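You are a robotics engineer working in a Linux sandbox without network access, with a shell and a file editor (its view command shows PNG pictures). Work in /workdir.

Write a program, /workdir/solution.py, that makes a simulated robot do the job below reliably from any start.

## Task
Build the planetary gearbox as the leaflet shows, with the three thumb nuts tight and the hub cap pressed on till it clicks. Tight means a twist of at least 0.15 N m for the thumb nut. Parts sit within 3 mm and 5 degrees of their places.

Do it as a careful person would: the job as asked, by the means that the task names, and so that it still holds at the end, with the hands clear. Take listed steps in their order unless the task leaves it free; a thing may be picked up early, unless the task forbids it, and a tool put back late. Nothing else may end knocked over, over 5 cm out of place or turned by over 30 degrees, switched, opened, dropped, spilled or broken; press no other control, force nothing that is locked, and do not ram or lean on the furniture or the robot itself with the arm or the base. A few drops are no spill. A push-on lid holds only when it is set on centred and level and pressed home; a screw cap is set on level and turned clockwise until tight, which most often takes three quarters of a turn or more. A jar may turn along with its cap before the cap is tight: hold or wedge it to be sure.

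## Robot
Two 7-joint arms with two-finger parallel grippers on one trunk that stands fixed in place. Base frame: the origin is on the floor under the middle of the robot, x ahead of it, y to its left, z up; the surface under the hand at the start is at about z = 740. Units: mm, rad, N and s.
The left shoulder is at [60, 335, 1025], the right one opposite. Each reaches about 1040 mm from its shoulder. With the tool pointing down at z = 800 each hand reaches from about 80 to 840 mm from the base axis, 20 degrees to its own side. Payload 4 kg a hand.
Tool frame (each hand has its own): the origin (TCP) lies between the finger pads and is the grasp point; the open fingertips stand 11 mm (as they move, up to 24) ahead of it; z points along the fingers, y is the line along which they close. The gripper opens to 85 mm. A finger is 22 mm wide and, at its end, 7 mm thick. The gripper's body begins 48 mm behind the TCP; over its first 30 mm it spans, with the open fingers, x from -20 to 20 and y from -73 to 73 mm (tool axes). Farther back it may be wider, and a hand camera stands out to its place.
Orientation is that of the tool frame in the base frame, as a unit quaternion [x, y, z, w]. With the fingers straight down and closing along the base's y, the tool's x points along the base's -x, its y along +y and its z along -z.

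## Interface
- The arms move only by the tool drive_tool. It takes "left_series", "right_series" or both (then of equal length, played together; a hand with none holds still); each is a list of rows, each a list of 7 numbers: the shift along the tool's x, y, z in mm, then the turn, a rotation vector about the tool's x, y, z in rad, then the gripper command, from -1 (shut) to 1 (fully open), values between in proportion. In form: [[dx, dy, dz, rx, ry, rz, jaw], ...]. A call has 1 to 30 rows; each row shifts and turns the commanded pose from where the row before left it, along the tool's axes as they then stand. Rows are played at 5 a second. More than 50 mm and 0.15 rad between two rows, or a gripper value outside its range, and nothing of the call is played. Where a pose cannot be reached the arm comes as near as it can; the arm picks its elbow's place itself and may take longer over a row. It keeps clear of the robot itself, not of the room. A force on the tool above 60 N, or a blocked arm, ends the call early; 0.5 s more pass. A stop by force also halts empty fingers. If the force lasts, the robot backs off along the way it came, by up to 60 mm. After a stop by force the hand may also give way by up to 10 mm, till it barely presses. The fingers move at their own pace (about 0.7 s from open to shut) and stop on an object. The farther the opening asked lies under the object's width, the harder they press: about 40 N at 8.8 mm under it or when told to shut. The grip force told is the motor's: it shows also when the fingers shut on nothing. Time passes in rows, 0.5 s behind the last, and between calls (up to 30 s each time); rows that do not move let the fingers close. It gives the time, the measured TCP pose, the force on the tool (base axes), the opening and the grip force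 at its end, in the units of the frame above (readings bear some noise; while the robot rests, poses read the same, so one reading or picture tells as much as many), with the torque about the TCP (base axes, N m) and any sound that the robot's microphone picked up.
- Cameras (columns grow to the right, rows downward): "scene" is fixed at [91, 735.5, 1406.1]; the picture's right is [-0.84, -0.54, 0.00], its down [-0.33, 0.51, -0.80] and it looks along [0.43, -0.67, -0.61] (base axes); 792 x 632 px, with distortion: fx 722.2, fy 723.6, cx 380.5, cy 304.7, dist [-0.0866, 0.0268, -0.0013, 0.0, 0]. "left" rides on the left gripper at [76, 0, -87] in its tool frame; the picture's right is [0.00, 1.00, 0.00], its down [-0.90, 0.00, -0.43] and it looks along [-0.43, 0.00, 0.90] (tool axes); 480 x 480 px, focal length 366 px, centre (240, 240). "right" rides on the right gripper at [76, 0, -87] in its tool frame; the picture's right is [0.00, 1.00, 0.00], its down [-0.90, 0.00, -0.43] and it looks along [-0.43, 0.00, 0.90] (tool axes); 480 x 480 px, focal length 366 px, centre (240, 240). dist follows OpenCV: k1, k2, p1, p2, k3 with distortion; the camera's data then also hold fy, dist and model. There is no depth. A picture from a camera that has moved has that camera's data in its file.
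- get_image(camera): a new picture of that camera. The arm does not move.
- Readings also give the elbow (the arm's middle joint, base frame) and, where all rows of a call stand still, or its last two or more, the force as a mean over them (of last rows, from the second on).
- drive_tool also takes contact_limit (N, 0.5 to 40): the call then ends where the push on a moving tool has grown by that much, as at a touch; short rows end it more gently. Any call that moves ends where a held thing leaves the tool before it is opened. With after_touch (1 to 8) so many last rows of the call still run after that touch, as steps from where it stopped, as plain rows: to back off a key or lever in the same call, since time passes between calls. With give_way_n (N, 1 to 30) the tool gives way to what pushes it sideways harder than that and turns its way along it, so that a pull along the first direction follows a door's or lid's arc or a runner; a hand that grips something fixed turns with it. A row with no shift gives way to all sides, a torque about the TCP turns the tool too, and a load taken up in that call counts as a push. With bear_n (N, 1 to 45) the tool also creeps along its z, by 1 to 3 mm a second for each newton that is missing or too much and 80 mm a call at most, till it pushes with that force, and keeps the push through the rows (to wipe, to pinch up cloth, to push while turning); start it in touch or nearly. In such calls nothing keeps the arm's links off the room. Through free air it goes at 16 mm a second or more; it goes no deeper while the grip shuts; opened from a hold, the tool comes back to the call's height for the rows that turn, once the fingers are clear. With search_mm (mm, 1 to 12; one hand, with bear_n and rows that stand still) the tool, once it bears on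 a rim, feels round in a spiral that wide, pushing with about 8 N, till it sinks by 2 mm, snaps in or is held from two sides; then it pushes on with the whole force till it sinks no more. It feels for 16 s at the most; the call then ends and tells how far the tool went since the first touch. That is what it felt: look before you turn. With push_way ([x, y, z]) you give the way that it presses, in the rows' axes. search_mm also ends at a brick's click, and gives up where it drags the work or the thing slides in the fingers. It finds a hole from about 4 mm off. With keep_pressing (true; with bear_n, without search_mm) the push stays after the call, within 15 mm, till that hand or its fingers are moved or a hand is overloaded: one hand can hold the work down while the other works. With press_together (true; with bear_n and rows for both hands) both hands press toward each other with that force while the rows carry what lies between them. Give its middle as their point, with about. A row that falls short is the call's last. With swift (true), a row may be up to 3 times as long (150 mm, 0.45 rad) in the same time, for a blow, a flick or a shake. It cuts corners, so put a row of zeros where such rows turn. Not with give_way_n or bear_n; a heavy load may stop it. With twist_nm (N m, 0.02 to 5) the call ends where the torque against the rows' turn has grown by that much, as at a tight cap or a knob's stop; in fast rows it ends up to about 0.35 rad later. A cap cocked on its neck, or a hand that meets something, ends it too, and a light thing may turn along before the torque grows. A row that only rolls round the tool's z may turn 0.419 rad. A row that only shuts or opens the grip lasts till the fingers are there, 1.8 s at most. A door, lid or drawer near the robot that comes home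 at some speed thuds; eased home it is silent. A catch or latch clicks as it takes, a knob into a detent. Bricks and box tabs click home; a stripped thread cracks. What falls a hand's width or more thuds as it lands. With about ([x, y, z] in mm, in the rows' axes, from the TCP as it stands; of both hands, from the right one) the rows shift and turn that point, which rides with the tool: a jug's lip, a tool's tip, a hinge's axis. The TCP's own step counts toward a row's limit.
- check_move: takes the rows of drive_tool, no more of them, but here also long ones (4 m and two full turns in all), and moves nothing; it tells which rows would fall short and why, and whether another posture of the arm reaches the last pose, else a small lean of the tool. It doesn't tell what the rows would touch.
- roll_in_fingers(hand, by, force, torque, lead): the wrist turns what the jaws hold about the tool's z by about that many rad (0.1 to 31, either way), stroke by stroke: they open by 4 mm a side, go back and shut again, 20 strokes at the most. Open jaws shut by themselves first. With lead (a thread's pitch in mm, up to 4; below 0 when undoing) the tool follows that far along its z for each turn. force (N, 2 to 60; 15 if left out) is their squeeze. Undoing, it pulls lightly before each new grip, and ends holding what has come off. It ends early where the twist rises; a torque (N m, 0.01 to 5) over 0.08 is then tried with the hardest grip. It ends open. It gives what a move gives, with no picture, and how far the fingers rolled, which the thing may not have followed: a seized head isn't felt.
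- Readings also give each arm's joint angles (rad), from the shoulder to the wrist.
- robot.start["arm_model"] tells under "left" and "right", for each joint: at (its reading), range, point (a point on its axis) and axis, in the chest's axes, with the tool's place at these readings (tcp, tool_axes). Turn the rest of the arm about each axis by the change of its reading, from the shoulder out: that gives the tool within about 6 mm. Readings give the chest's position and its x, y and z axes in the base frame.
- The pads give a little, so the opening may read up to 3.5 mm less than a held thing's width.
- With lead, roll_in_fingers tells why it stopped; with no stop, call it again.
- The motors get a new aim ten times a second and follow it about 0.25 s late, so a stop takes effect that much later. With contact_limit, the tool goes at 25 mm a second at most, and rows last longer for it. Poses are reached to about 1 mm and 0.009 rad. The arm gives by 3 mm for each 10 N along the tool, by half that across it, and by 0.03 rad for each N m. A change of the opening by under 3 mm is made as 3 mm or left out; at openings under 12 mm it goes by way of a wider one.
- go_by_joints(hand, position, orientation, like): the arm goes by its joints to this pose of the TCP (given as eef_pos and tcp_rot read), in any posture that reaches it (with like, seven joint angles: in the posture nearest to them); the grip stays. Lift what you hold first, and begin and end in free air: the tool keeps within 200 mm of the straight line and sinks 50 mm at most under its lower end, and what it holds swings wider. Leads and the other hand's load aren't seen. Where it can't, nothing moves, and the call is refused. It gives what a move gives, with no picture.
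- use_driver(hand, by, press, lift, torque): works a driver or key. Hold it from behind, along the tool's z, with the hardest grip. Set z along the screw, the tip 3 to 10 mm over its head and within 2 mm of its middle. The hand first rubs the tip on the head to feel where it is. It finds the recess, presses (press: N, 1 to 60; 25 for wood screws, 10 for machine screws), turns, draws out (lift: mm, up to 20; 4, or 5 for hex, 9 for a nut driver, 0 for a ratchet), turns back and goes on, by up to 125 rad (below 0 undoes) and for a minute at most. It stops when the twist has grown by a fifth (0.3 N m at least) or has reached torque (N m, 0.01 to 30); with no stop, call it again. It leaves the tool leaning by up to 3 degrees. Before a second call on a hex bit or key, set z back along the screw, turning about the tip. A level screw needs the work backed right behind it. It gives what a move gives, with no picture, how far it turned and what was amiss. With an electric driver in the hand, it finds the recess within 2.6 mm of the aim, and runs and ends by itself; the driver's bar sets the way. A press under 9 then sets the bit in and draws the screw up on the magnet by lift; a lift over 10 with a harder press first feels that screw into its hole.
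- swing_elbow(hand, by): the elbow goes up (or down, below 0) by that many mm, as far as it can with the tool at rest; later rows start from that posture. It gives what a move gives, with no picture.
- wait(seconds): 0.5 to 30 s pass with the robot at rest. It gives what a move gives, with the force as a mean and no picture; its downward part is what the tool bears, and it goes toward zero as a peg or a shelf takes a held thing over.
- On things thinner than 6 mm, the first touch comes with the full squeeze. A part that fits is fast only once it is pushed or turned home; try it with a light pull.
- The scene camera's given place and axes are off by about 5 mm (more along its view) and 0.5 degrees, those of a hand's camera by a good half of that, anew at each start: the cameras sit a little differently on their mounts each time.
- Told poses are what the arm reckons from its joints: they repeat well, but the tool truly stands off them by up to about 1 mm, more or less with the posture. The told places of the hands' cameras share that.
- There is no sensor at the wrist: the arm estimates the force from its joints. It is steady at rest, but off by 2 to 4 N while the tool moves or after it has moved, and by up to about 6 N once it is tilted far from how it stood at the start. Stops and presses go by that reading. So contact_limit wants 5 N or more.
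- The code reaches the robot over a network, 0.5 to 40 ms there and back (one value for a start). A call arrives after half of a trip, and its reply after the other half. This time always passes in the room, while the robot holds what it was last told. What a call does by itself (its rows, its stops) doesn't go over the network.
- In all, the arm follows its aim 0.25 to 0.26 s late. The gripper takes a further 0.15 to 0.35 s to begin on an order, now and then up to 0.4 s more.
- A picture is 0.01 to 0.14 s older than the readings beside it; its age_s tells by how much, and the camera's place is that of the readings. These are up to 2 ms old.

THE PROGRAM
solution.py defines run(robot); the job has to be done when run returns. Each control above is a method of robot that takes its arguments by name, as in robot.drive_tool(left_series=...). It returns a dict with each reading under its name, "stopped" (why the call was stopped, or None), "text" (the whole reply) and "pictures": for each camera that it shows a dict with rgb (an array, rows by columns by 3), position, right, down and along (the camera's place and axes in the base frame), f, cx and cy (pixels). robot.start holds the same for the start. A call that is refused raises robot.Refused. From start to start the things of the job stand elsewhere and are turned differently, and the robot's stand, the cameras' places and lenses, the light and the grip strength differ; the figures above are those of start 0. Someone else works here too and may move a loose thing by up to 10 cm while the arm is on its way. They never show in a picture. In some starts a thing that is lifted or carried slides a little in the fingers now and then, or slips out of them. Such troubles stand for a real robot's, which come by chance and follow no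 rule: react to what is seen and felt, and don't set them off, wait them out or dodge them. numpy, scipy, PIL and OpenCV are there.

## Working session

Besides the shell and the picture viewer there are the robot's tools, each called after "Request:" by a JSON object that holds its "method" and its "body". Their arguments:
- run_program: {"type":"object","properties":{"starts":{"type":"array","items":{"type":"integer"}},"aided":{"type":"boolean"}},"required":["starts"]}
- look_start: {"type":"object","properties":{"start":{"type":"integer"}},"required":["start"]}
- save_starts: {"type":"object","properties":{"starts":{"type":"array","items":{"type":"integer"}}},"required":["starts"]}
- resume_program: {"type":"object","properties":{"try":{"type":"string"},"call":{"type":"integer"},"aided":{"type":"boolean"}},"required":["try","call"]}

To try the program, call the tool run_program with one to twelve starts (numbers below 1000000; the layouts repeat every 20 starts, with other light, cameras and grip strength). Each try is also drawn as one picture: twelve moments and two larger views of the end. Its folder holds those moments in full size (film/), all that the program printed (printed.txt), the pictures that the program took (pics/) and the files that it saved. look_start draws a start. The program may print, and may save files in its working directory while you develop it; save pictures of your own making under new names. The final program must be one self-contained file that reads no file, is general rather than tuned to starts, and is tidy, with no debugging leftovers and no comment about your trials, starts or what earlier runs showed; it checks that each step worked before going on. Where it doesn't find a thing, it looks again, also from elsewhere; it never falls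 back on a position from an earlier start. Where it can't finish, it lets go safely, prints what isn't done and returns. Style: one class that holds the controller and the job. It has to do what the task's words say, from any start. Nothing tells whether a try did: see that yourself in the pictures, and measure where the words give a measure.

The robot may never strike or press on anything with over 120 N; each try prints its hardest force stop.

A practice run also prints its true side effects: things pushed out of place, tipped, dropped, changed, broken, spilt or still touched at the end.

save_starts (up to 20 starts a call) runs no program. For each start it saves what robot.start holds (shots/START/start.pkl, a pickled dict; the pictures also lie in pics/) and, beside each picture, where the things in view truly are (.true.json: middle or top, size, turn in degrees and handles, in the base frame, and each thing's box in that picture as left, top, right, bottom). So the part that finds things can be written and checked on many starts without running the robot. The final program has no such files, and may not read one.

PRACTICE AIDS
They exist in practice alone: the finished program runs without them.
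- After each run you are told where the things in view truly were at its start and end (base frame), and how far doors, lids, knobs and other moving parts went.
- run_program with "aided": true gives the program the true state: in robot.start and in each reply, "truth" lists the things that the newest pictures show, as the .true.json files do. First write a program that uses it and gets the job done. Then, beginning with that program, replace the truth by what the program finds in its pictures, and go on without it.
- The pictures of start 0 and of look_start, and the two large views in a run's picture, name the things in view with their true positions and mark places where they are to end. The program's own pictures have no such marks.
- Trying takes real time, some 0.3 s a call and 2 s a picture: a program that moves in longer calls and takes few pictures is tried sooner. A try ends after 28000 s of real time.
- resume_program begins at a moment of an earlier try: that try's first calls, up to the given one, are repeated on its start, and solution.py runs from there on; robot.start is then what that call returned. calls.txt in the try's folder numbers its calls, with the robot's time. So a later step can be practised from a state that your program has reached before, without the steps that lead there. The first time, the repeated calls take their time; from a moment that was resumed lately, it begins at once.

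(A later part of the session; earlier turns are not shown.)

```bash
cd /workdir && ls dev && cat dev/build.sh && wc -l dev/*.py
```

```text
E1.py
E10.py
E11.py
E2.py
E3.py
E4.py
E5.py
E6.py
E7.py
E8.py
E9.py
F.py
P.py
PF.py
R.py
S.py
SF.py
T.py
X_log.py
a_const.py
a_head.py
b_geom.py
base.py
build.sh
c_fit.py
d_move.py
e_survey.py
f_room.py
g_pick.py
h_place.py
i_fasten.py
j_job.py
resume.sh
vis.py
z_tail.py
#!/bin/sh
# usage: build.sh [experiment file]; without one builds the final program
cd /workdir
if [ -n "$1" ]; then cat dev/a_head.py dev/a_const.py $(LC_ALL=C ls dev/[b-u]_*.py) dev/X_log.py "$@" > solution.py
else cat dev/a_head.py dev/a_const.py $(LC_ALL=C ls dev/[b-u]_*.py) dev/z_tail.py > solution.py; fi
python3 -m py_compile solution.py
    13 dev/E1.py
    18 dev/E10.py
    26 dev/E11.py
    32 dev/E2.py
    25 dev/E3.py
    13 dev/E4.py
    27 dev/E5.py
    23 dev/E6.py
    65 dev/E7.py
    51 dev/E8.py
    40 dev/E9.py
    11 dev/F.py
    25 dev/P.py
    13 dev/PF.py
    18 dev/R.py
    28 dev/S.py
    15 dev/SF.py
   136 dev/T.py
   175 dev/X_log.py
   186 dev/a_const.py
    14 dev/a_head.py
   119 dev/b_geom.py
    36 dev/base.py
   163 dev/c_fit.py
   220 dev/d_move.py
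   428 dev/e_survey.py
   104 dev/f_room.py
   201 dev/g_pick.py
   137 dev/h_place.py
   155 dev/i_fasten.py
   111 dev/j_job.py
    95 dev/vis.py
     4 dev/z_tail.py
  2727 total
```

```bash
cd /workdir && cat dev/a_head.py dev/a_const.py dev/d_move.py
```

```text
"""Builds the planetary gearbox of the leaflet with two arms and their hand cameras.

Lengths are in mm and angles in rad. A pose is a 4 x 4 matrix. A part's own frame has its
origin in the middle of its foot and z along its axis, as it stands in the gearbox.
"""
from collections import namedtuple
from contextlib import suppress
from types import SimpleNamespace

import cv2
import numpy as np
from scipy.optimize import least_squares
from scipy.spatial.transform import Rotation

Lobed = namedtuple("Lobed", "count corners")  # the corners of one lobe, as (degrees, radius)
# edges names those of a solid's outer edges that show in pictures: (f)oot, (t)op, (s)ides
Solid = namedtuple("Solid", "foot top outer inner edges x y", defaults=(0, "fts", 0, 0))
Rim = namedtuple("Rim", "z outline x y", defaults=(0, 0))
# fold: in how many turns about its axis a shape looks the same (0: in all)
Shape = namedtuple("Shape", "colour fold solids rims gap", defaults=((), 1.0))
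Fit = namedtuple("Fit", "pose support count")
Part = namedtuple("Part", "name pose support hand")  # hand: whose camera has measured it
# band: the heights where the pads may bear; levels: those that the fingertips may go down to;
# fold and phase (degrees): the ways round the part's axis; middle: how far from that axis;
# ledge: the height of what stands out under the band
Grip = namedtuple("Grip", "width band levels fold phase middle ledge", defaults=(24, 0, 0, -np.inf))
# tool is the tool's pose in the part's frame
Hold = namedtuple("Hold", "hand tool width opening cost")
# goal is the pose to which the part is carried: its seat, or else a better place on the table
Plan = namedtuple("Plan", "cost part hold goal seats")
# entry: the height where the part meets its pin or hole; across and period (degrees): how the fingers may stand
# play: how far above its seat the part may stand when it is let go; proof: the support that shows it there
Seat = namedtuple("Seat", "name x y z entry across period play proof", defaults=(0, 0, 3.0, 0.33))

UP = np.array([0.0, 0.0, 1.0])
TABLE = 740.0
BOARD_TOP = TABLE + 9
PEG_SHOULDER = BOARD_TOP + 5.5
SIDE = {"left": 1, "right": -1}
OTHER = {"left": "right", "right": "left"}

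# The robot
DOWN = np.diag([-1.0, 1.0, -1.0, 1.0])
# Openings, and how far the fingertips stand ahead of the TCP at each
FINGER_REACH = ((0, 21, 34, 51, 68, 85), (24.2, 24.2, 23.2, 20.7, 17.0, 11.0))
CAMERA_PLACE = (76.3, 0.0, -87.2)
CAMERA_AXES = ((0, -0.9024, -0.4309), (1, 0, 0), (0, -0.4309, 0.9024))
SHOULDER = (60.0, 335.0, 1025.0)
RESTING_JOINTS = [-0.16, 0.0, 0.0, 1.9, 0.0, 1.25, 1.73]
WRIST_BEHIND_TCP = 309.4
UPPER_ARM, FOREARM = 420.7, 314.3
# Low and high corners of boxes in the tool's frame
HAND_BODY = [((-20, -73, -78), (20, 73, -48)), ((55, -19, -110), (100, 19, -84)),
             ((-57, -38, -125), (40, 38, -86)), ((-40, -45, -170), (82, 45, -140))]
WRIST = ((-50, -50, -370), (50, 50, -170))

# Pictures and maps
FAINT_EDGE = 0.03
# The support of a fit: the least for a shape that is there, for one to rely on, and for one that leaves no doubt
SEEN, SURE, PLAIN = 0.35, 0.4, 0.52
MAP_CORNER, MAP_CELL, MAP_SIZE = np.array([150.0, -860.0]), 2.0, (400, 860)

# Handling
TRIES = 10
LEVEL = np.radians(7)  # a part that leans less than this counts as level
APPROACH = 36.0  # how far before its grasp the hand takes a last look
HOVER = 64.0  # how high over the plate's underside a part is brought to the gearbox
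NUDGES = ((0, 0), (0, 0), (-0.7, 0), (0.7, 0), (0, 0.7), (0, -0.7), (-1.4, 0), (1.4, 0))
WRIGGLES = {"planet": (0.12, -0.24, -0.12, 0.48, -0.24), "ring": (0.04, -0.08, -0.04, 0.16, -0.08),
            "wheel": (0.14,) * 9}

# Nuts and cap
THREAD_PITCH = 1.25
KNURL_STEP = np.radians(30)
STROKE = 6.5 * KNURL_STEP
LIGHT_GRIP, ROUND_NUT = 21.5, 33.0  # openings: the light grip slips on a nut before the plate would turn
TIGHT, WELL_TIGHT = 0.15, 0.19  # N m
SLIP_LEVER = 0.0054  # N m that the pads hold on a nut for each N of grip force
NUT_STIFFNESS = 0.6  # N m for each rad that a seated nut turns on
NUT_PRESS, CAP_PRESS = 45.0, 32.0  # N
ARM_GIVE = 34.0  # how far the aim may lie from the pressing tool before the arm counts as blocked

# The things of the job
PINS = [(36 * np.cos(a), 36 * np.sin(a)) for a in np.radians([90, 210, 330])]
SCREWS = [(x, y) for x in (-65, 65) for y in (-65, 65)]
PLATE_EDGE = Lobed(4, [(41.08, 103.48), (43.6, 105.86), (46.4, 105.86), (48.92, 103.48)])
BOARD_HALF = (145, 135)
BOARD_EDGE = Lobed(2, [(42.955, 198.12), (137.045, 198.12)])
TEETH = Lobed(12, [(-7.9, 14.5), (-6.6, 17.7), (-2.4, 20.7), (2.4, 20.7), (6.6, 17.7), (7.9, 14.5)])
RING_TEETH = Lobed(36, [(-3.5, 57.3), (-2.5, 53.8), (-1.0, 51.2), (1.0, 51.2), (2.5, 53.8), (3.5, 57.3)])
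SOCKET = Lobed(6, [(0, 7.2)])
KNURL = Lobed(12, [(-15, 11.6), (0, 12.5)])
WHEEL_EDGE = Lobed(8, [(-22.5, 22.9), (-12, 23.7), (-4, 24.9), (4, 24.9), (12, 23.7)])
SPIDER_HUB = [(a, 17) for a in np.linspace(111.4, 188.6, 9)]
SPIDER_BOSS = 36j + 10.4j * np.exp(1j * np.radians(np.arange(-143, 144, 11)))
SPIDER_ARMS = Lobed(3, [(77.5, 28.5), (102.5, 28.5)] + SPIDER_HUB)
SPIDER_EDGE = Lobed(3, [(np.angle(p, deg=True), abs(p)) for p in SPIDER_BOSS] + SPIDER_HUB)
SHAPES = {
    "plate": Shape("grey", 1, [Solid(0, 7.6, PLATE_EDGE, 0, "t")] + [Solid(8, 50, 3.8, 0, "s", *p) for p in PINS],
                   [Rim(9.9, 65.15), Rim(9.9, 58.15), Rim(16.1, 2.8)] + [Rim(7.0, 4.2, *p) for p in SCREWS]
                   + [Rim(52, 2.95, *p) for p in PINS] + [Rim(8.6, 6.3, *p) for p in PINS + [(0, 0)]], 2.0),
    "board": Shape("wood", 2, [Solid(0, 9, BOARD_EDGE, 0, "t")], (), 5.0),
    "bearing": Shape("grey", 0, [Solid(0, 7, 10.9, 4.6, "s")],
                     [Rim(z, r) for z in (0, 7) for r in (10.55, 9.35, 6.2, 4.6)], 0.8),
    "sun": Shape("yellow", 6, [Solid(0, 7, 14.3, 11, "f"), Solid(7, 13.9, 14.6, 0, "t"),
                               Solid(1.5, 12, TEETH, 14, "ft"), Solid(14, 25, 10.1, SOCKET, "ts")],
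                 [Rim(0, 11), Rim(25, SOCKET)]),
    "planet": Shape("orange", 12, [Solid(0, 7, 14.3, 11, "f"), Solid(7, 13.9, 14.6, 7.9, "t"),
                                   Solid(1.5, 12, TEETH, 14, "ft")],
                    [Rim(0, 11), Rim(6.8, 7.8), Rim(13.3, 7.55)]),
    "ring": Shape("teal", 36, [Solid(0, 13.6, 64.4, 57.5, "ft"), Solid(0.8, 13.2, 60, RING_TEETH, "")],
                  [Rim(0.8, RING_TEETH), Rim(13.2, RING_TEETH)], 1.5),
    "spacer": Shape("grey", 0, [Solid(0, 18, 6.85, 4.7)], [Rim(0.6, 4.2), Rim(17.4, 4.2)], 0.7),
    "spider": Shape("grey", 3, [Solid(0.3, 7.7, SPIDER_ARMS, 11, "")]
                    + [Solid(0.3, 7.7, 10.4, 5.5, "s", *p) for p in PINS],
                    [Rim(z, SPIDER_EDGE) for z in (0.3, 7.7)] + [Rim(z, 11) for z in (0.4, 7.6)]
                    + [Rim(z, 5.5, *p) for z in (0, 8) for p in PINS]),
    "nut": Shape("yellow", 12, [Solid(0, 4, 8, 5, "fs"), Solid(4, 14.1, KNURL, 5)],
                 [Rim(0.6, 4.55), Rim(13.4, 4.55)], 0.8),
    "wheel": Shape("blue", 8, [Solid(0, 11, 6.5, 0, "fs"), Solid(11, 35, 7.8, 0, "fs"),
                               Solid(35.3, 46.8, WHEEL_EDGE, 4.7)], [Rim(46.3, 4.25)]),
    "cap": Shape("grey", 0, [Solid(0.6, 5, 3.9, 0, "s"), Solid(5, 13.3, 11), Solid(13.3, 15.2, 9.2, 0, "t")],
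                 [Rim(0, 3.3)], 0.8),
}
TWO_FACED = ("bearing", "ring", "spacer", "spider")
GRIPS = {
    "bearing": Grip(22, (0.5, 6.5), (1.5,)),
    "sun": Grip(20, (14.5, 24.5), (15.5, 17.5), ledge=14.5),
    "planet": Grip(40.2, (2, 12), (3.5, 6), 12, 15),
    "ring": Grip(14, (1, 13), (3,), 36, 0, 57.8),
    "spacer": Grip(14, (1, 17), (10,)),
    "spider": Grip(63.5, (0.5, 7.5), (1.5,), 3, 0, 15.25),
    "nut": Grip(25, (4.5, 13.5), (5.5, 7.5)),
    "wheel": Grip(50, (36, 46), (37.5,)),
    "cap": Grip(22, (5.5, 13), (6.5,)),
}
# How far over its rim the fingertips have to reach to take a part by its two faces
FACE_BITES = {"bearing": 7, "sun": 14, "planet": 10, "spacer": 7, "spider": 12, "nut": 7.5}
# The least, the usual and the largest area in mm² of a part's patch in a picture from above
AREAS = {"bearing": (60, 400, 650), "sun": (650, 1150, 1900), "planet": (400, 1050, 1800),
         "ring": (5000, 14400, 20000), "spacer": (50, 170, 420), "spider": (600, 2400, 3500),
         "nut": (230, 470, 750), "wheel": (650, 2100, 3200), "cap": (170, 400, 650)}
MISTAKABLE = {"bearing": 0.5, "spacer": 0.43, "cap": 0.43}  # the support that tells them from other grey things
BRIGHT = ("spacer", "cap")  # lighter than the wood, which the pegs of the boards are not
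# How high a loose part of each colour may stand over the table
TALLEST = {"grey": 31, "yellow": 40, "orange": 42, "teal": 26, "blue": 60}
LEAFLET = [
    Seat("bearing", 0, 0, 9.5, 16, 0, 60),
    *[Seat("bearing", *pin, 9.5, 52, 120 * k, 180) for k, pin in enumerate(PINS)],
    Seat("sun", 0, 0, 9.5, 16.5),
    *[Seat("planet", *pin, 9.5, 23.5, 120 * k, 180) for k, pin in enumerate(PINS)],
    Seat("ring", 0, 0, 10, 23.5, 30, 120),
    *[Seat("spacer", *pin, 16.5, 52, 120 * k, 180) for k, pin in enumerate(PINS)],
    Seat("spider", 0, 0, 34.5, 52, proof=0.4),
    *[Seat("nut", *pin, 42.8, 52, play=8.6, proof=0.47) for pin in PINS],
    Seat("wheel", 0, 0, 24, 34.5, proof=0.4),
    Seat("cap", 0, 0, 66.5, 71, play=3.6),
]
# Pegs and holders of the parts boards, from a board's middle
FIXTURES = {
    "left": [(-105, y) for y in (-90, -30, 30, 90)] + [(35, y) for y in (-70, 10, 90)],
    "right": [(-110, y) for y in (-85, -20, 40, 100)] + [(-30, -85), (88, -78)],
}


class Setback(Exception):
    """A step went wrong and can be tried anew."""


class Unfinished(Exception):
    """The job cannot go on."""


class GearboxBuilder:
    """The controller of both arms and the job."""

    def __init__(self, robot):
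        self.robot = robot
        self.reading = robot.start
        self.models = {name: self.model(shape) for name, shape in SHAPES.items()}
        self.nominal_mount = self.pose(CAMERA_PLACE, Rotation.from_matrix(CAMERA_AXES).as_matrix())
        self.mount = dict.fromkeys(SIDE, self.nominal_mount)
        self.aim = {hand: self.tool(hand) for hand in SIDE}
        self.opening = dict.fromkeys(SIDE, 85.0)
        self.random = np.random.default_rng(0)
        self.wood = {}
        self.plate = None
        self.boards = []
        self.ground = np.full(MAP_SIZE, TABLE, np.float32)
        self.clutter = self.ground.copy()
        self.top_of_table = np.ones(MAP_SIZE, bool)
        self.table_ends = dict.fromkeys(SIDE, np.inf)
        self.sightings = []
        self.built = []
        self.working = "left"
        self.held = None
        self.bad_grasps = []
        self.snug = None
        self.clicked = False

    # ------------------------------------------------------------------ moving

    def tool(self, hand):
        turn = Rotation.from_quat(self.reading[hand + "_tcp_rot"])
        return self.pose(self.reading[hand + "_eef_pos"], turn.as_matrix())

    def width(self, hand):
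        return self.reading[hand + "_width"]

    def upright(self, hand, position, turn=0.0):
        """The tool pointing down, turned by so much from the wrist's usual place."""
        return self.pose(position) @ self.spin(SIDE[hand] * np.pi / 2 + turn) @ DOWN

    def wrist_turn(self, hand, tools):
        """The tool's rotation vector from the wrist's usual place."""
        return self.rotvec(tools @ self.upright(hand, (0, 0, 0)).T)

    @staticmethod
    def shoulder(hand):
        return np.array(SHOULDER) * (1, SIDE[hand], 1)

    @staticmethod
    def wrist(tools):
        return tools[..., :3, 3] - WRIST_BEHIND_TCP * tools[..., :3, 2]

    def arm_angles(self, hand, tools):
        """For each pose, with the elbow up: how far the wrist lies from the shoulder, how far it bends,
        the sine of the part of that bend which points down, and how far its last joint turns toward its stop."""
        x, y, z = np.moveaxis(self.wrist(tools) - self.shoulder(hand), -1, 0)
        far, heading = np.sqrt(x ** 2 + y ** 2 + z ** 2), np.arctan2(y, x)
        cosine = (far ** 2 + FOREARM ** 2 - UPPER_ARM ** 2) / (2 * far * FOREARM)
        slope = np.arcsin(z / far) - np.arccos(np.clip(cosine, -1, 1))
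        forearm = np.stack([np.cos(slope) * np.cos(heading), np.cos(slope) * np.sin(heading), np.sin(slope)], -1)
        x, y, z = np.moveaxis((forearm[..., None] * tools[..., :3, :3]).sum(-2), -1, 0)
        about = SIDE[hand] * (heading - self.wrist_turn(hand, tools)[..., 2])
        return (far, np.arccos(np.clip(z, -1, 1)), (z * np.sin(slope) - tools[..., 2, 2]) / np.cos(slope),
                about + self.wrap(np.arctan2(-x, -SIDE[hand] * y) - about))

    def strain(self, hand, tools):
        """How hard each pose is for the arm: near 0 when easy, 10 at the end of its reach or close to a wall."""
        far, bend, down, twist = self.arm_angles(hand, tools)
        turn, across = np.abs(self.wrist_turn(hand, tools)[..., 2]), -SIDE[hand] * tools[..., 1, 3]
        to_wall = self.table_ends[hand] - np.maximum(SIDE[hand] * self.wrist(tools)[..., 1], -across)
        limits = [(far - 695) / 35, (280 - far) / 36, (bend - 1.7) / 0.28, (0.6 - bend) / 0.4, (0.2 - down) / 0.5,
                  (twist - 0.9) / 0.5, (turn - 2.0) / 0.9, (across - 80) / 160, (240 - to_wall) / 150, 0 * far]
        return 10 * np.max(limits, axis=0) ** 3 + 0.15 * turn + across.clip(-100) / 200 + 0.5

    def path(self, hand, start, goal, step, turn_step=0.145):
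        """Poses on the straight way to the goal, turning through the wrist's usual place."""
        turns = self.wrist_turn(hand, np.array([start, goal]))
        shift = goal[:3, 3] - start[:3, 3]
        count = np.ceil(max(np.linalg.norm(shift) / step, np.linalg.norm(turns[1] - turns[0]) / turn_step, 1))
        usual = self.upright(hand, (0, 0, 0))
        return [self.pose(start[:3, 3] + shift * s, turns[0] + (turns[1] - turns[0]) * s) @ usual
                for s in np.arange(1, count + 1) / count]

    def rows(self, hand, poses):
        jaw = float(np.clip(self.opening[hand] / 42.5 - 1, -1, 1))
        steps = [np.linalg.inv(a) @ b for a, b in zip([self.aim[hand]] + poses, poses)]
        return {hand + "_series": [np.r_[s[:3, 3], self.rotvec(s), jaw].round(6).tolist() for s in steps]}

    def within_reach(self, hand, *goals):
        """Whether the arm can go through these poses."""
        self.park(OTHER[hand])
        poses = [self.aim[hand]]
        for goal in goals:
            poses += self.path(hand, poses[-1], goal, 400, 1.0)
        return "fall short" not in self.robot.check_move(**self.rows(hand, poses[1:]))["text"]

    def drive(self, hand, poses, **options):
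        """Plays one row for each pose. Returns why the call stopped early, or None."""
        self.reading = self.robot.drive_tool(**self.rows(hand, poses), **options)
        self.aim[hand] = poses[-1]
        self.clicked |= "snap" in str(self.reading.get("heard"))
        return self.reading["stopped"]

    def move(self, hand, *goals, step=45.0, opening=None, rest=0, **options):
        """Drives through the goals in straight lines. Returns why it stopped early, or None."""
        if opening is not None:
            self.opening[hand] = opening
        poses = [self.aim[hand]]
        for goal in goals:
            poses += self.path(hand, poses[-1], goal, step)
        poses = poses[1:] + [poses[-1]] * rest
        for first in range(0, len(poses), 30):
            stopped = self.drive(hand, poses[first:first + 30], **options)
            there, aim = self.tool(hand), self.aim[hand]
            if stopped and "is now the measured one" in stopped:
                self.aim[hand] = there
            elif options and (stopped or "bear_n" in options):
                self.aim[hand] = self.pose(there[:3, 2] * ((there - aim)[:3, 3] @ there[:3, 2])) @ aim
            elif stopped or self.apart(there, aim) > 7:
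                self.aim[hand], stopped = there, stopped or "the pose was not reached"
            self.check_hold(hand)
            if stopped:
                return stopped
        return None

    def steer(self, hand, goal, within=0.35, **options):
        """Drives to the goal in free air and takes out what the readings say is left."""
        return self.move(hand, goal, rest=1, **options) or self.settle(hand, within)

    def settle(self, hand, within):
        """Corrects the commanded pose till the tool stands on it, to within so many mm sideways."""
        goal = self.aim[hand]
        for _ in range(3):
            off = np.linalg.inv(goal) @ self.tool(hand)
            if np.linalg.norm(off[:2, 3]) < within and abs(off[2, 3]) < 1.2:
                break
            self.aim[hand] = goal @ self.pose(0.7 * off[:3, 3], 0.7 * self.rotvec(off))
            stopped = self.move(hand, goal, rest=1)
            if stopped:
                return stopped
        return None

    def rise(self, hand, tool):
        """How far this pose has to rise for the hand and its load to clear the things on the table."""
        points = self.hand_points(0, 0)
        if self.held and self.held.hand == hand:
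            points = np.vstack([points, self.carry(self.held.pose, np.vstack(self.models[self.held.name].hulls))])
        tallest = max([TABLE + 52] + [TABLE + pose[2, 3] + self.models[name].height for name, pose in self.built])
        return tallest + 12 - self.carry(tool, points)[:, 2].min()

    def travel(self, hand, goal, **options):
        """Goes to the goal by way of a safe height. Returns why it could not, or None.

        Tilting the tool makes the elbow drift aside, so that is done in stages.
        """
        ends = (self.aim[hand], goal)
        height = max(tool[2, 3] + self.rise(hand, tool) for tool in [ends[0]] + self.path(hand, *ends, np.inf, 0.3))
        ways = [self.lifted(end, height - end[2, 3]) for end in ends]
        if ends[0][:3, 2] @ goal[:3, 2] > np.cos(0.35):
            ways = [way for way, end in zip(ways, ends) if height > end[2, 3] + 1]
            return self.move(hand, *ways, goal, **options)
        for stage in ways[:1] + self.path(hand, *ways, np.inf, 0.35):
            stopped = self.move(hand, stage, **options)
            if stopped:
                return stopped
            self.raise_elbow(hand)
        return self.move(hand, goal, **options)

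    def raise_elbow(self, hand):
        """Swings the elbow back up if it has drifted to one side, where it could meet a wall."""
        side = np.cross(UP, self.wrist(self.tool(hand)) - self.shoulder(hand))
        if abs((self.reading[hand + "_elbow"] - self.shoulder(hand)) @ side) > 70 * np.linalg.norm(side):
            with suppress(self.robot.Refused):
                self.reading = self.robot.swing_elbow(hand=hand, by=250)

    def resting_pose(self, hand):
        return self.upright(hand, (400, SIDE[hand] * 390, 1000))

    def set_posture(self, hand):
        """Brings the arm to its resting place by its joints, with the elbow up."""
        spot = self.resting_pose(hand)
        self.move(hand, self.lifted(self.aim[hand], max(930 - self.aim[hand][2, 3], 0)))
        for _ in range(2):
            try:
                self.reading = self.robot.go_by_joints(
                    hand=hand, position=spot[:3, 3].tolist(), like=RESTING_JOINTS,
                    orientation=Rotation.from_matrix(spot[:3, :3]).as_quat().tolist())
                self.aim[hand] = self.tool(hand)
                return
            except self.robot.Refused:
                self.move(hand, spot)

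    def mend_posture(self, hand):
        """Raises the elbow, and turns the wrist of an empty hand back if it has flipped over."""
        roll, bend = self.reading[hand + "_joint angles"][4:6]
        if not self.held and (bend < 0 or abs(roll) > 2.0):
            self.set_posture(hand)
        else:
            self.raise_elbow(hand)

    def park(self, hand):
        spot = self.resting_pose(hand)
        if np.linalg.norm((self.aim[hand] - spot)[:3, 3]) > 10:
            self.mend_posture(hand)
            if self.travel(hand, spot, opening=85):
                self.set_posture(hand)

    def reach(self, hand, goal, **options):
        """Travels to the goal, from a fresh posture if need be. Returns whether it got there."""
        self.park(OTHER[hand])
        self.working = hand
        self.mend_posture(hand)
        options.update(step=30 if self.held else 45, rest=1)
        if self.travel(hand, goal, **options):
            self.set_posture(hand)
            if self.travel(hand, goal, **options):
                return False
        return not self.settle(hand, 1.8)

    def look(self, hand):
        """Takes a picture with the hand at rest in free air."""
        picture = self.robot.get_image(camera=hand)["pictures"][hand]
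        axes = Rotation.from_matrix(np.array([picture["right"], picture["down"], picture["along"]]).T).as_matrix()
        tool = self.pose(self.reading[hand + "_eef_pos"], axes @ self.nominal_mount[:3, :3].T)
        return self.make_view(hand, picture, tool, self.width(hand))

    def look_at(self, hand, place, offset, turn=0.0):
        """Takes a picture with the place at this offset from the TCP, in the tool's axes.

        The tool points down, or leans as far as the arm needs it to.
        """
        def leaning(angle):
            tool = self.pose(place, angle * axis / np.linalg.norm(axis)) @ self.upright(hand, (0, 0, 0), turn)
            tool = tool @ self.pose(-np.array(offset))
            points = self.carry(tool, self.hand_points(0, 85))
            return self.lifted(tool, np.clip((heights[self.cells(points)] + 15 - points[:, 2]).max(), 0, 80))

        axis, heights = np.cross(UP, place - self.shoulder(hand)), self.heights()
        angles = np.arange(-0.32, 0.33, 0.08)
        tools = np.array([leaning(angle) for angle in angles])
        self.reach(hand, tools[(self.strain(hand, tools) + 25 * np.abs(angles)).argmin()], opening=85)
        return self.look(hand)

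    def nearer_hand(self, place):
        """The hand that best points down on this place; the one at work, if it does about as well."""
        return min(SIDE, key=lambda hand: self.strain(hand, self.upright(hand, place)) + 2 * (hand != self.working))
```

```bash
cd /workdir && cat dev/f_room.py dev/g_pick.py
```

```text
    # ------------------------------------------------------------------ keeping clear of things

    @staticmethod
    def cells(points):
        index = ((points[..., :2] - MAP_CORNER) / MAP_CELL + 0.5).astype(int)
        return index[..., 0].clip(0, MAP_SIZE[0] - 1), index[..., 1].clip(0, MAP_SIZE[1] - 1)

    @staticmethod
    def cell_places(z):
        places = np.dstack(np.meshgrid(*map(np.arange, MAP_SIZE), indexing="ij")) * MAP_CELL + MAP_CORNER
        return np.dstack([places, np.full(MAP_SIZE, z)])

    def from_plate(self, points):
        """How far outside the plate's square these points lie."""
        return np.abs(self.carry(np.linalg.inv(self.plate), points)[..., :2]).max(-1) - 78

    def chart_table(self, wood, seen):
        """Maps where the table's top is, and takes what lies beyond its ends for walls."""
        rows = wood.sum(1) > 0.35 * seen.sum(1)
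        front = rows & (self.cell_places(TABLE)[:, 0, 0] < self.plate[0, 3] - 90)
        columns = wood[front].sum(0) > 0.35 * seen[front].sum(0)
        self.top_of_table = np.outer(rows, columns)
        ys = np.flatnonzero(columns) * MAP_CELL + MAP_CORNER[1]
        self.table_ends = {hand: (side * ys).max() for hand, side in SIDE.items()}
        self.ground[:, ~columns] = TABLE + 600

    def chart_ground(self, wood):
        """Maps the heights of the boards and of the leaflet that leans behind the plate."""
        places = self.cell_places(TABLE)
        off_boards = np.min([(np.abs(self.carry(np.linalg.inv(board), places)[..., :2]) - BOARD_HALF).max(2)
                             for board in self.boards], axis=0)
        behind = (wood < 0.7) & (self.ground == TABLE) & (places[..., 0] > self.plate[0, 3] + 60)
        behind &= (self.from_plate(places) > 10) & (off_boards > 45)
        behind = cv2.morphologyEx(behind.astype(np.uint8), cv2.MORPH_OPEN, self.square(3))
        joined = cv2.morphologyEx(behind, cv2.MORPH_CLOSE, self.square(11))
        _, patches, sizes, _ = cv2.connectedComponentsWithStats(joined)
        behind &= sizes[patches, cv2.CC_STAT_AREA] * MAP_CELL ** 2 > 3000
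        behind = cv2.morphologyEx(np.maximum.accumulate(behind), cv2.MORPH_CLOSE, np.ones((1, 61), np.uint8))
        self.ground = np.maximum(self.ground, TABLE + 2 * MAP_CELL * cv2.distanceTransform(behind, cv2.DIST_L2, 3))
        self.ground[off_boards < 0] = BOARD_TOP

    def heights(self):
        """The map of all that stands on the table."""
        heights = np.maximum(self.ground, self.clutter)
        for name, pose in self.gearbox():
            for solid in SHAPES[name].solids:
                rims = [np.c_[xy + (solid.x, solid.y), np.full(len(xy), solid.top)]
                        for xy in map(self.polygon, (solid.outer, solid.inner))]
                cells = [np.transpose(self.cells(self.carry(pose, rim))[::-1]).astype(np.int32) for rim in rims]
                heights = np.maximum(heights, cv2.fillPoly(np.zeros_like(heights), cells, pose[2, 3] + solid.top))
        return heights

    def chart_clutter(self, views, middle, span, part=None):
        """Maps how high the loose things round a place may stand, as far as all views agree."""
        places = self.cell_places(TABLE)
        region = (np.abs(places[..., :2] - middle[:2]) < span).all(2)
        levels = np.arange(3, 61, 3.0)
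        points = places[region] + levels[:, None, None] * UP
        seen, filled = np.zeros(points.shape[:2], int), np.ones(points.shape[:2], bool)
        for view in views:
            tallest = np.max([self.mask(view, colour) * height for colour, height in TALLEST.items()], axis=0)
            known = self.finger_mask(view) | self.gearbox_mask(view) | self.off_table(view)
            if part:
                known |= cv2.dilate(self.outline_of(part.name, part.pose, view, known.shape), self.square(7))
            tallest = np.pad(np.where(known, -1.0, cv2.medianBlur(tallest, 3)), 1, constant_values=-1)
            column, row = np.moveaxis((self.project(view, points) + 1.5).astype(int).clip(0, len(tallest) - 1), 2, 0)
            found = tallest[row, column]
            seen += found >= 0
            filled &= (found < 0) | (found >= levels[:, None])
        heights = TABLE + ((filled & (seen > 1)) * (levels[:, None] + 2)).max(0)
        self.clutter[region] = np.where((seen > 1).any(0) | bool(part), heights, self.clutter[region])

    def hand_points(self, closed, opening):
        """Points in the tool's frame all over the hand, as its fingers go from one opening to the other."""
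        def grid(low, high, gaps):
            lines = [np.linspace(a, b, int(np.ceil((b - a) / gap)) + 1) for a, b, gap in zip(low, high, gaps)]
            return np.array(np.meshgrid(*lines)).reshape(3, -1).T

        fingers = []
        for (low, near), (_, high), gaps in zip(self.finger_boxes(closed), self.finger_boxes(opening),
                                                ((4, 4, 13), (9, 7, 16), (10, 11, 15))):
            fingers.append(grid(low, (*high[:2], near[2]), gaps))
        fingers = np.vstack(fingers)
        body = [grid(*box, (15, 15, 40)) for box in HAND_BODY] + [grid(*WRIST, (50, 50, 100))]
        return np.vstack([fingers, fingers * (1, -1, 1)] + body)

    def crowding(self, tools, points):
        """How badly the hand meets things in each pose: 0 with room to spare, 10 where it dips 2.5 mm into one."""
        points = self.carry_all(tools.astype(np.float32), points.astype(np.float32))
        heights, cells = self.heights(), self.cells(points)
        cost = np.zeros(len(tools))
        for margin, weight, deepest in ((0, 4, 10), (1, 1.5, 3), (2, 0.5, 3), (4, 0.15, 3), (7, 0.05, 3)):
            near = cv2.dilate(heights, cv2.getStructuringElement(cv2.MORPH_ELLIPSE, (2 * margin + 1,) * 2))
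            cost += weight * (near[cells] + 1 - points[..., 2]).max(1).clip(0, deepest)
        return cost

    def free_spots(self, radius):
        """Places on the bare table with room for this radius, and how much room they have."""
        bare = (self.heights() <= TABLE + 1) & self.top_of_table
        room = cv2.distanceTransform(bare.astype(np.uint8), cv2.DIST_L2, 3)[::10, ::10] * MAP_CELL
        if room.max() <= radius:
            raise Setback("there is no free place on the table")
        return self.cell_places(TABLE)[::10, ::10][room > radius], room[room > radius]

    # ------------------------------------------------------------------ taking parts

    def tool_poses(self, grip, turns, pitches, depths, offsets):
        """Poses of the tool in a part's frame, with the middle of the band so deep between the pads."""
        middle = (0, grip.middle, np.mean(grip.band))
        attitudes = np.array([self.spin(turn) @ self.pose(middle, (0, pitch, 0)) @ DOWN @ self.spin(flip)
                              for turn in turns for pitch in pitches for flip in (0, np.pi)])
        shifts = np.array([self.pose((offset, 0, depth - self.tip(grip.width)))
                           for depth in depths for offset in offsets])
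        return (attitudes[:, None] @ shifts).reshape(-1, 4, 4)

    def rated_holds(self, part, width, tools, costs):
        """The holds with those of these poses that come from above, for either hand, the best first."""
        tilts = np.arccos(np.clip(-tools[:, :3, 2] @ part.pose[2, :3], -1, 1))
        tools, costs = tools[tilts < 1.1], (costs + 2 * tilts ** 2)[tilts < 1.1]
        if not len(tools):
            return []
        world = part.pose @ tools
        for bad in self.bad_grasps:
            costs = costs + 8 * (np.linalg.norm((world - bad)[:, :3] * (40, 40, 40, 1), axis=(1, 2)) < 25)
        rough = self.crowding(world, self.tip_corners(width + 7))
        holds = []
        for hand in SIDE:
            strain = np.maximum(self.strain(hand, world), self.strain(hand, self.backed(world, APPROACH)))
            own = costs + strain + 0.7 * (hand != part.hand)
            keep = np.argsort(own + rough)[:300]
            for spare, cost in ((13, 0), (7, 1.5)):
                points = self.hand_points(width, width + spare)
                total = own[keep] + cost + self.crowding(world[keep], points)
                total += 0.5 * self.crowding(self.backed(world[keep], 15), points)
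                holds += [Hold(hand, tool, width, width + spare, c) for tool, c in zip(tools[keep], total)]
        return sorted(holds, key=lambda hold: hold.cost)

    def tip_corners(self, width):
        return np.array([(x, y, self.tip(width)) for x in (-11, 11) for y in (-width / 2 - 3, width / 2 + 3)])

    def straight_holds(self, part):
        """Holds along the part's axis, with which it can go straight into the gearbox."""
        grip = GRIPS[part.name]
        turns = np.radians(grip.phase + 360 / grip.fold * np.arange(grip.fold if grip.middle else grip.fold // 2))
        offsets = (0,) if grip.middle or part.name == "nut" else (0, -3, 3)
        tools = self.tool_poses(grip, turns, (0,), np.mean(grip.band) - np.array(grip.levels), offsets)
        aside = np.abs((tools[:, :3, 0] * tools[:, :3, 3]).sum(1))
        return self.rated_holds(part, grip.width, tools, 0.6 * aside + 0.4 * (tools[:, 2, 3] - tools[:, 2, 3].min()))

    def slanted_holds(self, part, lean):
        """Holds at any slant, with which the part can be set down upright (lean 0) or on its side (lean pi / 2)."""
        grip, model = GRIPS[part.name], self.models[part.name]
        body = np.vstack([self.corners(*box) for box in HAND_BODY]) + 6 * UP
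        tools, costs = [], []
        for slant in np.radians((0, 12, 24, 34, 43, 51, 57)):
            flat = self.tool_poses(grip, (0,), (lean + slant,), np.arange(-2, 9.0), np.arange(-9, 10.0))
            back = np.linalg.inv(flat)
            band = back[:, None, :3, 3] + back[:, None, :3, 2] * (np.arange(*grip.band) + 0.5)[:, None]
            bite = ((np.abs(band[..., 0]) < 10) & (band[..., 2] < self.tip(grip.width) - 1)).sum(1)
            tips, rest = (self.carry_all(flat, points) for points in (self.tip_corners(grip.width), body))
            over_table = np.minimum(*((p[..., 0] + model.radius if lean else p[..., 2]).min(1) for p in (tips, rest)))
            cost = 8 * np.exp(-bite / 2.5) + np.maximum(1.5 - over_table, 0) + 2 * slant ** 2
            sound = (bite >= 3) & (over_table > -3) & (tips[..., 2].min(1) > grip.ledge + 0.5)
            tools.append(flat[sound])
            costs.append(cost[sound])
        turns = np.array([self.spin(np.radians(grip.phase + 360 * k / grip.fold)) for k in range(grip.fold)])
        tools = (turns[:, None] @ np.vstack(tools)).reshape(-1, 4, 4)
        return self.rated_holds(part, grip.width, tools, np.tile(np.concatenate(costs), grip.fold))

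    def face_holds(self, part):
        """Holds by the two faces, with which a part that stands on its edge can be set down on its side."""
        if part.name not in FACE_BITES:
            return []
        model, fold = self.models[part.name], GRIPS[part.name].fold
        back = model.radius + self.tip(model.height) - FACE_BITES[part.name]
        tool = self.pose(model.middle + (0, back, 0), (np.pi / 2, 0, 0))
        tools = [self.spin(2 * np.pi * k / fold) @ tool @ self.spin(flip) for k in range(fold) for flip in (0, np.pi)]
        return self.rated_holds(part, model.height, np.array(tools), 0)

    def set_down(self, hand, name, held, lean=0.0, onward=None):
        """The best pose in which to leave a part on the table, and its cost.

        held is its pose in the hand, and onward what it costs each hand to seat it afterwards.
        """
        model, tool = self.models[name], np.linalg.inv(held)
        axis = np.cross(tool[:3, 2], UP)
        axis /= np.linalg.norm(axis) + 1e-9
        pitch = np.arccos(np.clip(-tool[2, 2], -1, 1))
        again = self.pose(model.middle, axis * (lean / 2 - pitch)) @ self.pose(-model.middle) @ tool
        resting = self.pose((0, 0, model.radius if lean else model.middle[2]), -lean * axis) @ self.pose(-model.middle)
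        spots, room = self.free_spots(model.radius + 4)
        turned = np.array([self.spin(turn) @ resting for turn in np.radians(np.arange(0, 360, 30))])
        poses = turned[:, None].repeat(len(spots), 1)
        poses[..., :3, 3] += spots
        costs = 6 * np.exp((model.radius - room) / 18) + np.abs(spots[:, 1] - self.plate[1, 3]) / 250
        costs = np.tile(costs, len(turned))
        poses = poses.reshape(-1, 4, 4)
        costs += np.maximum(self.strain(hand, poses @ tool), self.strain(hand, self.lifted(poses @ tool, 60)))
        costs += np.min([self.strain(other, poses @ again @ self.spin(flip)) + (onward or {}).get(other, 0)
                         for other in SIDE for flip in (0, np.pi)], axis=0)
        keep = np.argsort(costs)[:80]
        width = GRIPS[name].width
        costs = costs[keep] + self.crowding(self.lifted(poses[keep] @ tool, 5), self.hand_points(width, width + 10))
        return poses[keep[costs.argmin()]], costs.min()

    def plans(self, part, seat):
        """The ways to bring the part to its seat, or first to a better place, the best first."""
        def some(holds, count, every=1):
            return [hold for hand in SIDE for hold in [h for h in holds if h.hand == hand][:count * every:every]]

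        plans = []
        if self.tilt(part.pose) < LEVEL:
            for hold in some(self.straight_holds(part), 16):
                target, cost = self.placing(hold.hand, seat, np.linalg.inv(hold.tool))
                plans.append(Plan(hold.cost + cost, part, hold, self.plate @ target, True))
        if min((plan.cost for plan in plans), default=np.inf) > 8:
            grip, lying = GRIPS[part.name], self.tilt(part.pose) > 1.2
            tools = self.tool_poses(grip, np.radians([grip.phase]), (0,), (np.mean(grip.band) - grip.levels[0],), (0,))
            onward = {hand: min(self.placing(hand, seat, np.linalg.inv(tool))[1] for tool in tools) for hand in SIDE}
            ways = [(part, self.slanted_holds(part, 0), 0), (part, self.face_holds(part), np.pi / 2)]
            if lying:
                ways.append((part, self.slanted_holds(part, np.pi / 2), np.pi / 2))
            if lying and part.name in TWO_FACED:
                flipped = part._replace(pose=self.other_face(part.name, part.pose))
                ways.append((flipped, self.slanted_holds(flipped, 0), 0))
            for seen_as, holds, lean in ways:
                for hold in some(holds, 6, 10):
                    goal, cost = self.set_down(hold.hand, part.name, np.linalg.inv(hold.tool), lean, onward)
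                    plans.append(Plan(hold.cost + cost + (20 if lean else 6), seen_as, hold, goal, False))
        return sorted(plans, key=lambda plan: plan.cost)

    def choose_plan(self, part, seat):
        """The best plan that the arm can follow."""
        for plan in self.plans(part, seat):
            hand, grasp, release = plan.hold.hand, plan.part.pose @ plan.hold.tool, plan.goal @ plan.hold.tool
            above = self.lifted(release, max(TABLE + HOVER - plan.goal[2, 3], 15))
            if self.within_reach(hand, self.backed(grasp, APPROACH), grasp, self.lifted(grasp, 60), above, release):
                return plan
        self.set_posture("left")
        self.set_posture("right")
        raise Setback(f"the {part.name} is out of reach")

    def check_hold(self, hand):
        if self.held and self.held.hand == hand and abs(self.width(hand) - self.held.width) > 3.5:
            name, self.held = self.held.name, None
            raise Setback(f"the {name} is not in the fingers")

    def touch_limit(self, hand):
        """The push that ends a careful move, before it would shift a held part in the fingers."""
        return float(np.clip(0.3 * self.reading[hand + "_grasp_force"], 7, 9)) if self.held else 9.0

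    def pick(self, part, hold):
        """Takes the part after a last look at it. Returns whether the hand holds it."""
        hand = hold.hand
        self.bad_grasps.append(part.pose @ hold.tool)
        views = [] if hand == part.hand else [self.look_at(hand, self.middle_of(part.name, part.pose), (55, -30, 95))]
        if not self.reach(hand, self.backed(part.pose @ hold.tool, APPROACH), opening=hold.opening):
            return False
        views.append(self.look(hand))
        slack = (1, 1, 0.2 if hand == part.hand else 0.8, 0.005, 0.005, 0.03)
        guesses = [self.pose((x, y, 0)) @ part.pose for x in (0, -1.5, 1.5) for y in (0, -1.5, 1.5)]
        fit = self.best(self.fit(part.name, guess, views, slack, (3, 2, 1.5, 1), self.gearbox()) for guess in guesses)
        if fit.support < 0.6 * part.support:
            return False
        tool = fit.pose @ hold.tool
        if not self.move(hand, self.backed(tool, APPROACH - 3), tool, step=6, contact_limit=self.touch_limit(hand)):
            self.move(hand, opening=max(hold.width - 12, 0), rest=1)
        if abs(self.width(hand) - hold.width) > 3:
            self.let_go(hand, hold.opening)
            return False
        self.bad_grasps.pop()
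        in_hand = np.linalg.inv(self.tool(hand)) @ fit.pose
        in_hand[1, 3] = np.linalg.inv(hold.tool)[1, 3]  # the fingers centre it between them
        self.held = SimpleNamespace(hand=hand, name=part.name, width=hold.width, pose=in_hand)
        around = self.beside(self.cell_places(0), part.pose[:3, 3]) < self.models[part.name].radius + 6
        self.clutter[around] = TABLE + 20
        self.move(hand, self.lifted(tool, 8), self.lifted(tool, 24), step=8)
        return True

    def let_go(self, hand, opening):
        self.held = None
        self.move(hand, opening=opening, rest=1)
        self.move(hand, self.backed(self.aim[hand], 10), self.backed(self.aim[hand], APPROACH), step=20)

    def measure_held(self, view):
        """Brings the held part's pose in the hand up to date, also where it has slid in the fingers."""
        name, guess, others = self.held.name, view.tool @ self.held.pose, self.gearbox()
        best = self.fit(name, guess, [view], (1, 0.5, 0.3, 0.005, 0.01, 0.1), (4, 3, 2, 1.5, 1, 1), others, view.tool)
        slid = self.best(self.fit(name, self.lifted(guess, z), [view], (1, 0.5, 3, 0.01, 0.15, 0.1),
                                  (6, 4, 3, 2, 1.5, 1, 1), others, view.tool) for z in (-7, -3, 0, 3))
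        if slid.support > 1.12 * best.support:
            best = slid
        if best.support < SEEN - 0.05:
            raise Setback(f"the {name} does not lie well in the fingers")
        self.held.pose = np.linalg.inv(view.tool) @ best.pose
        return best

    def put_down(self, hand, goal):
        """Sets the held part down in this pose, by feel."""
        tool = goal @ np.linalg.inv(self.held.pose)
        if not self.reach(hand, self.lifted(tool, 20)):
            raise Setback("the free place is out of reach")
        self.move(hand, *(self.lifted(tool, z) for z in (6, 4, 2, 0.5, -1, -2.5, -4)), step=4, contact_limit=7)
        self.let_go(hand, self.held.width + 10)
```

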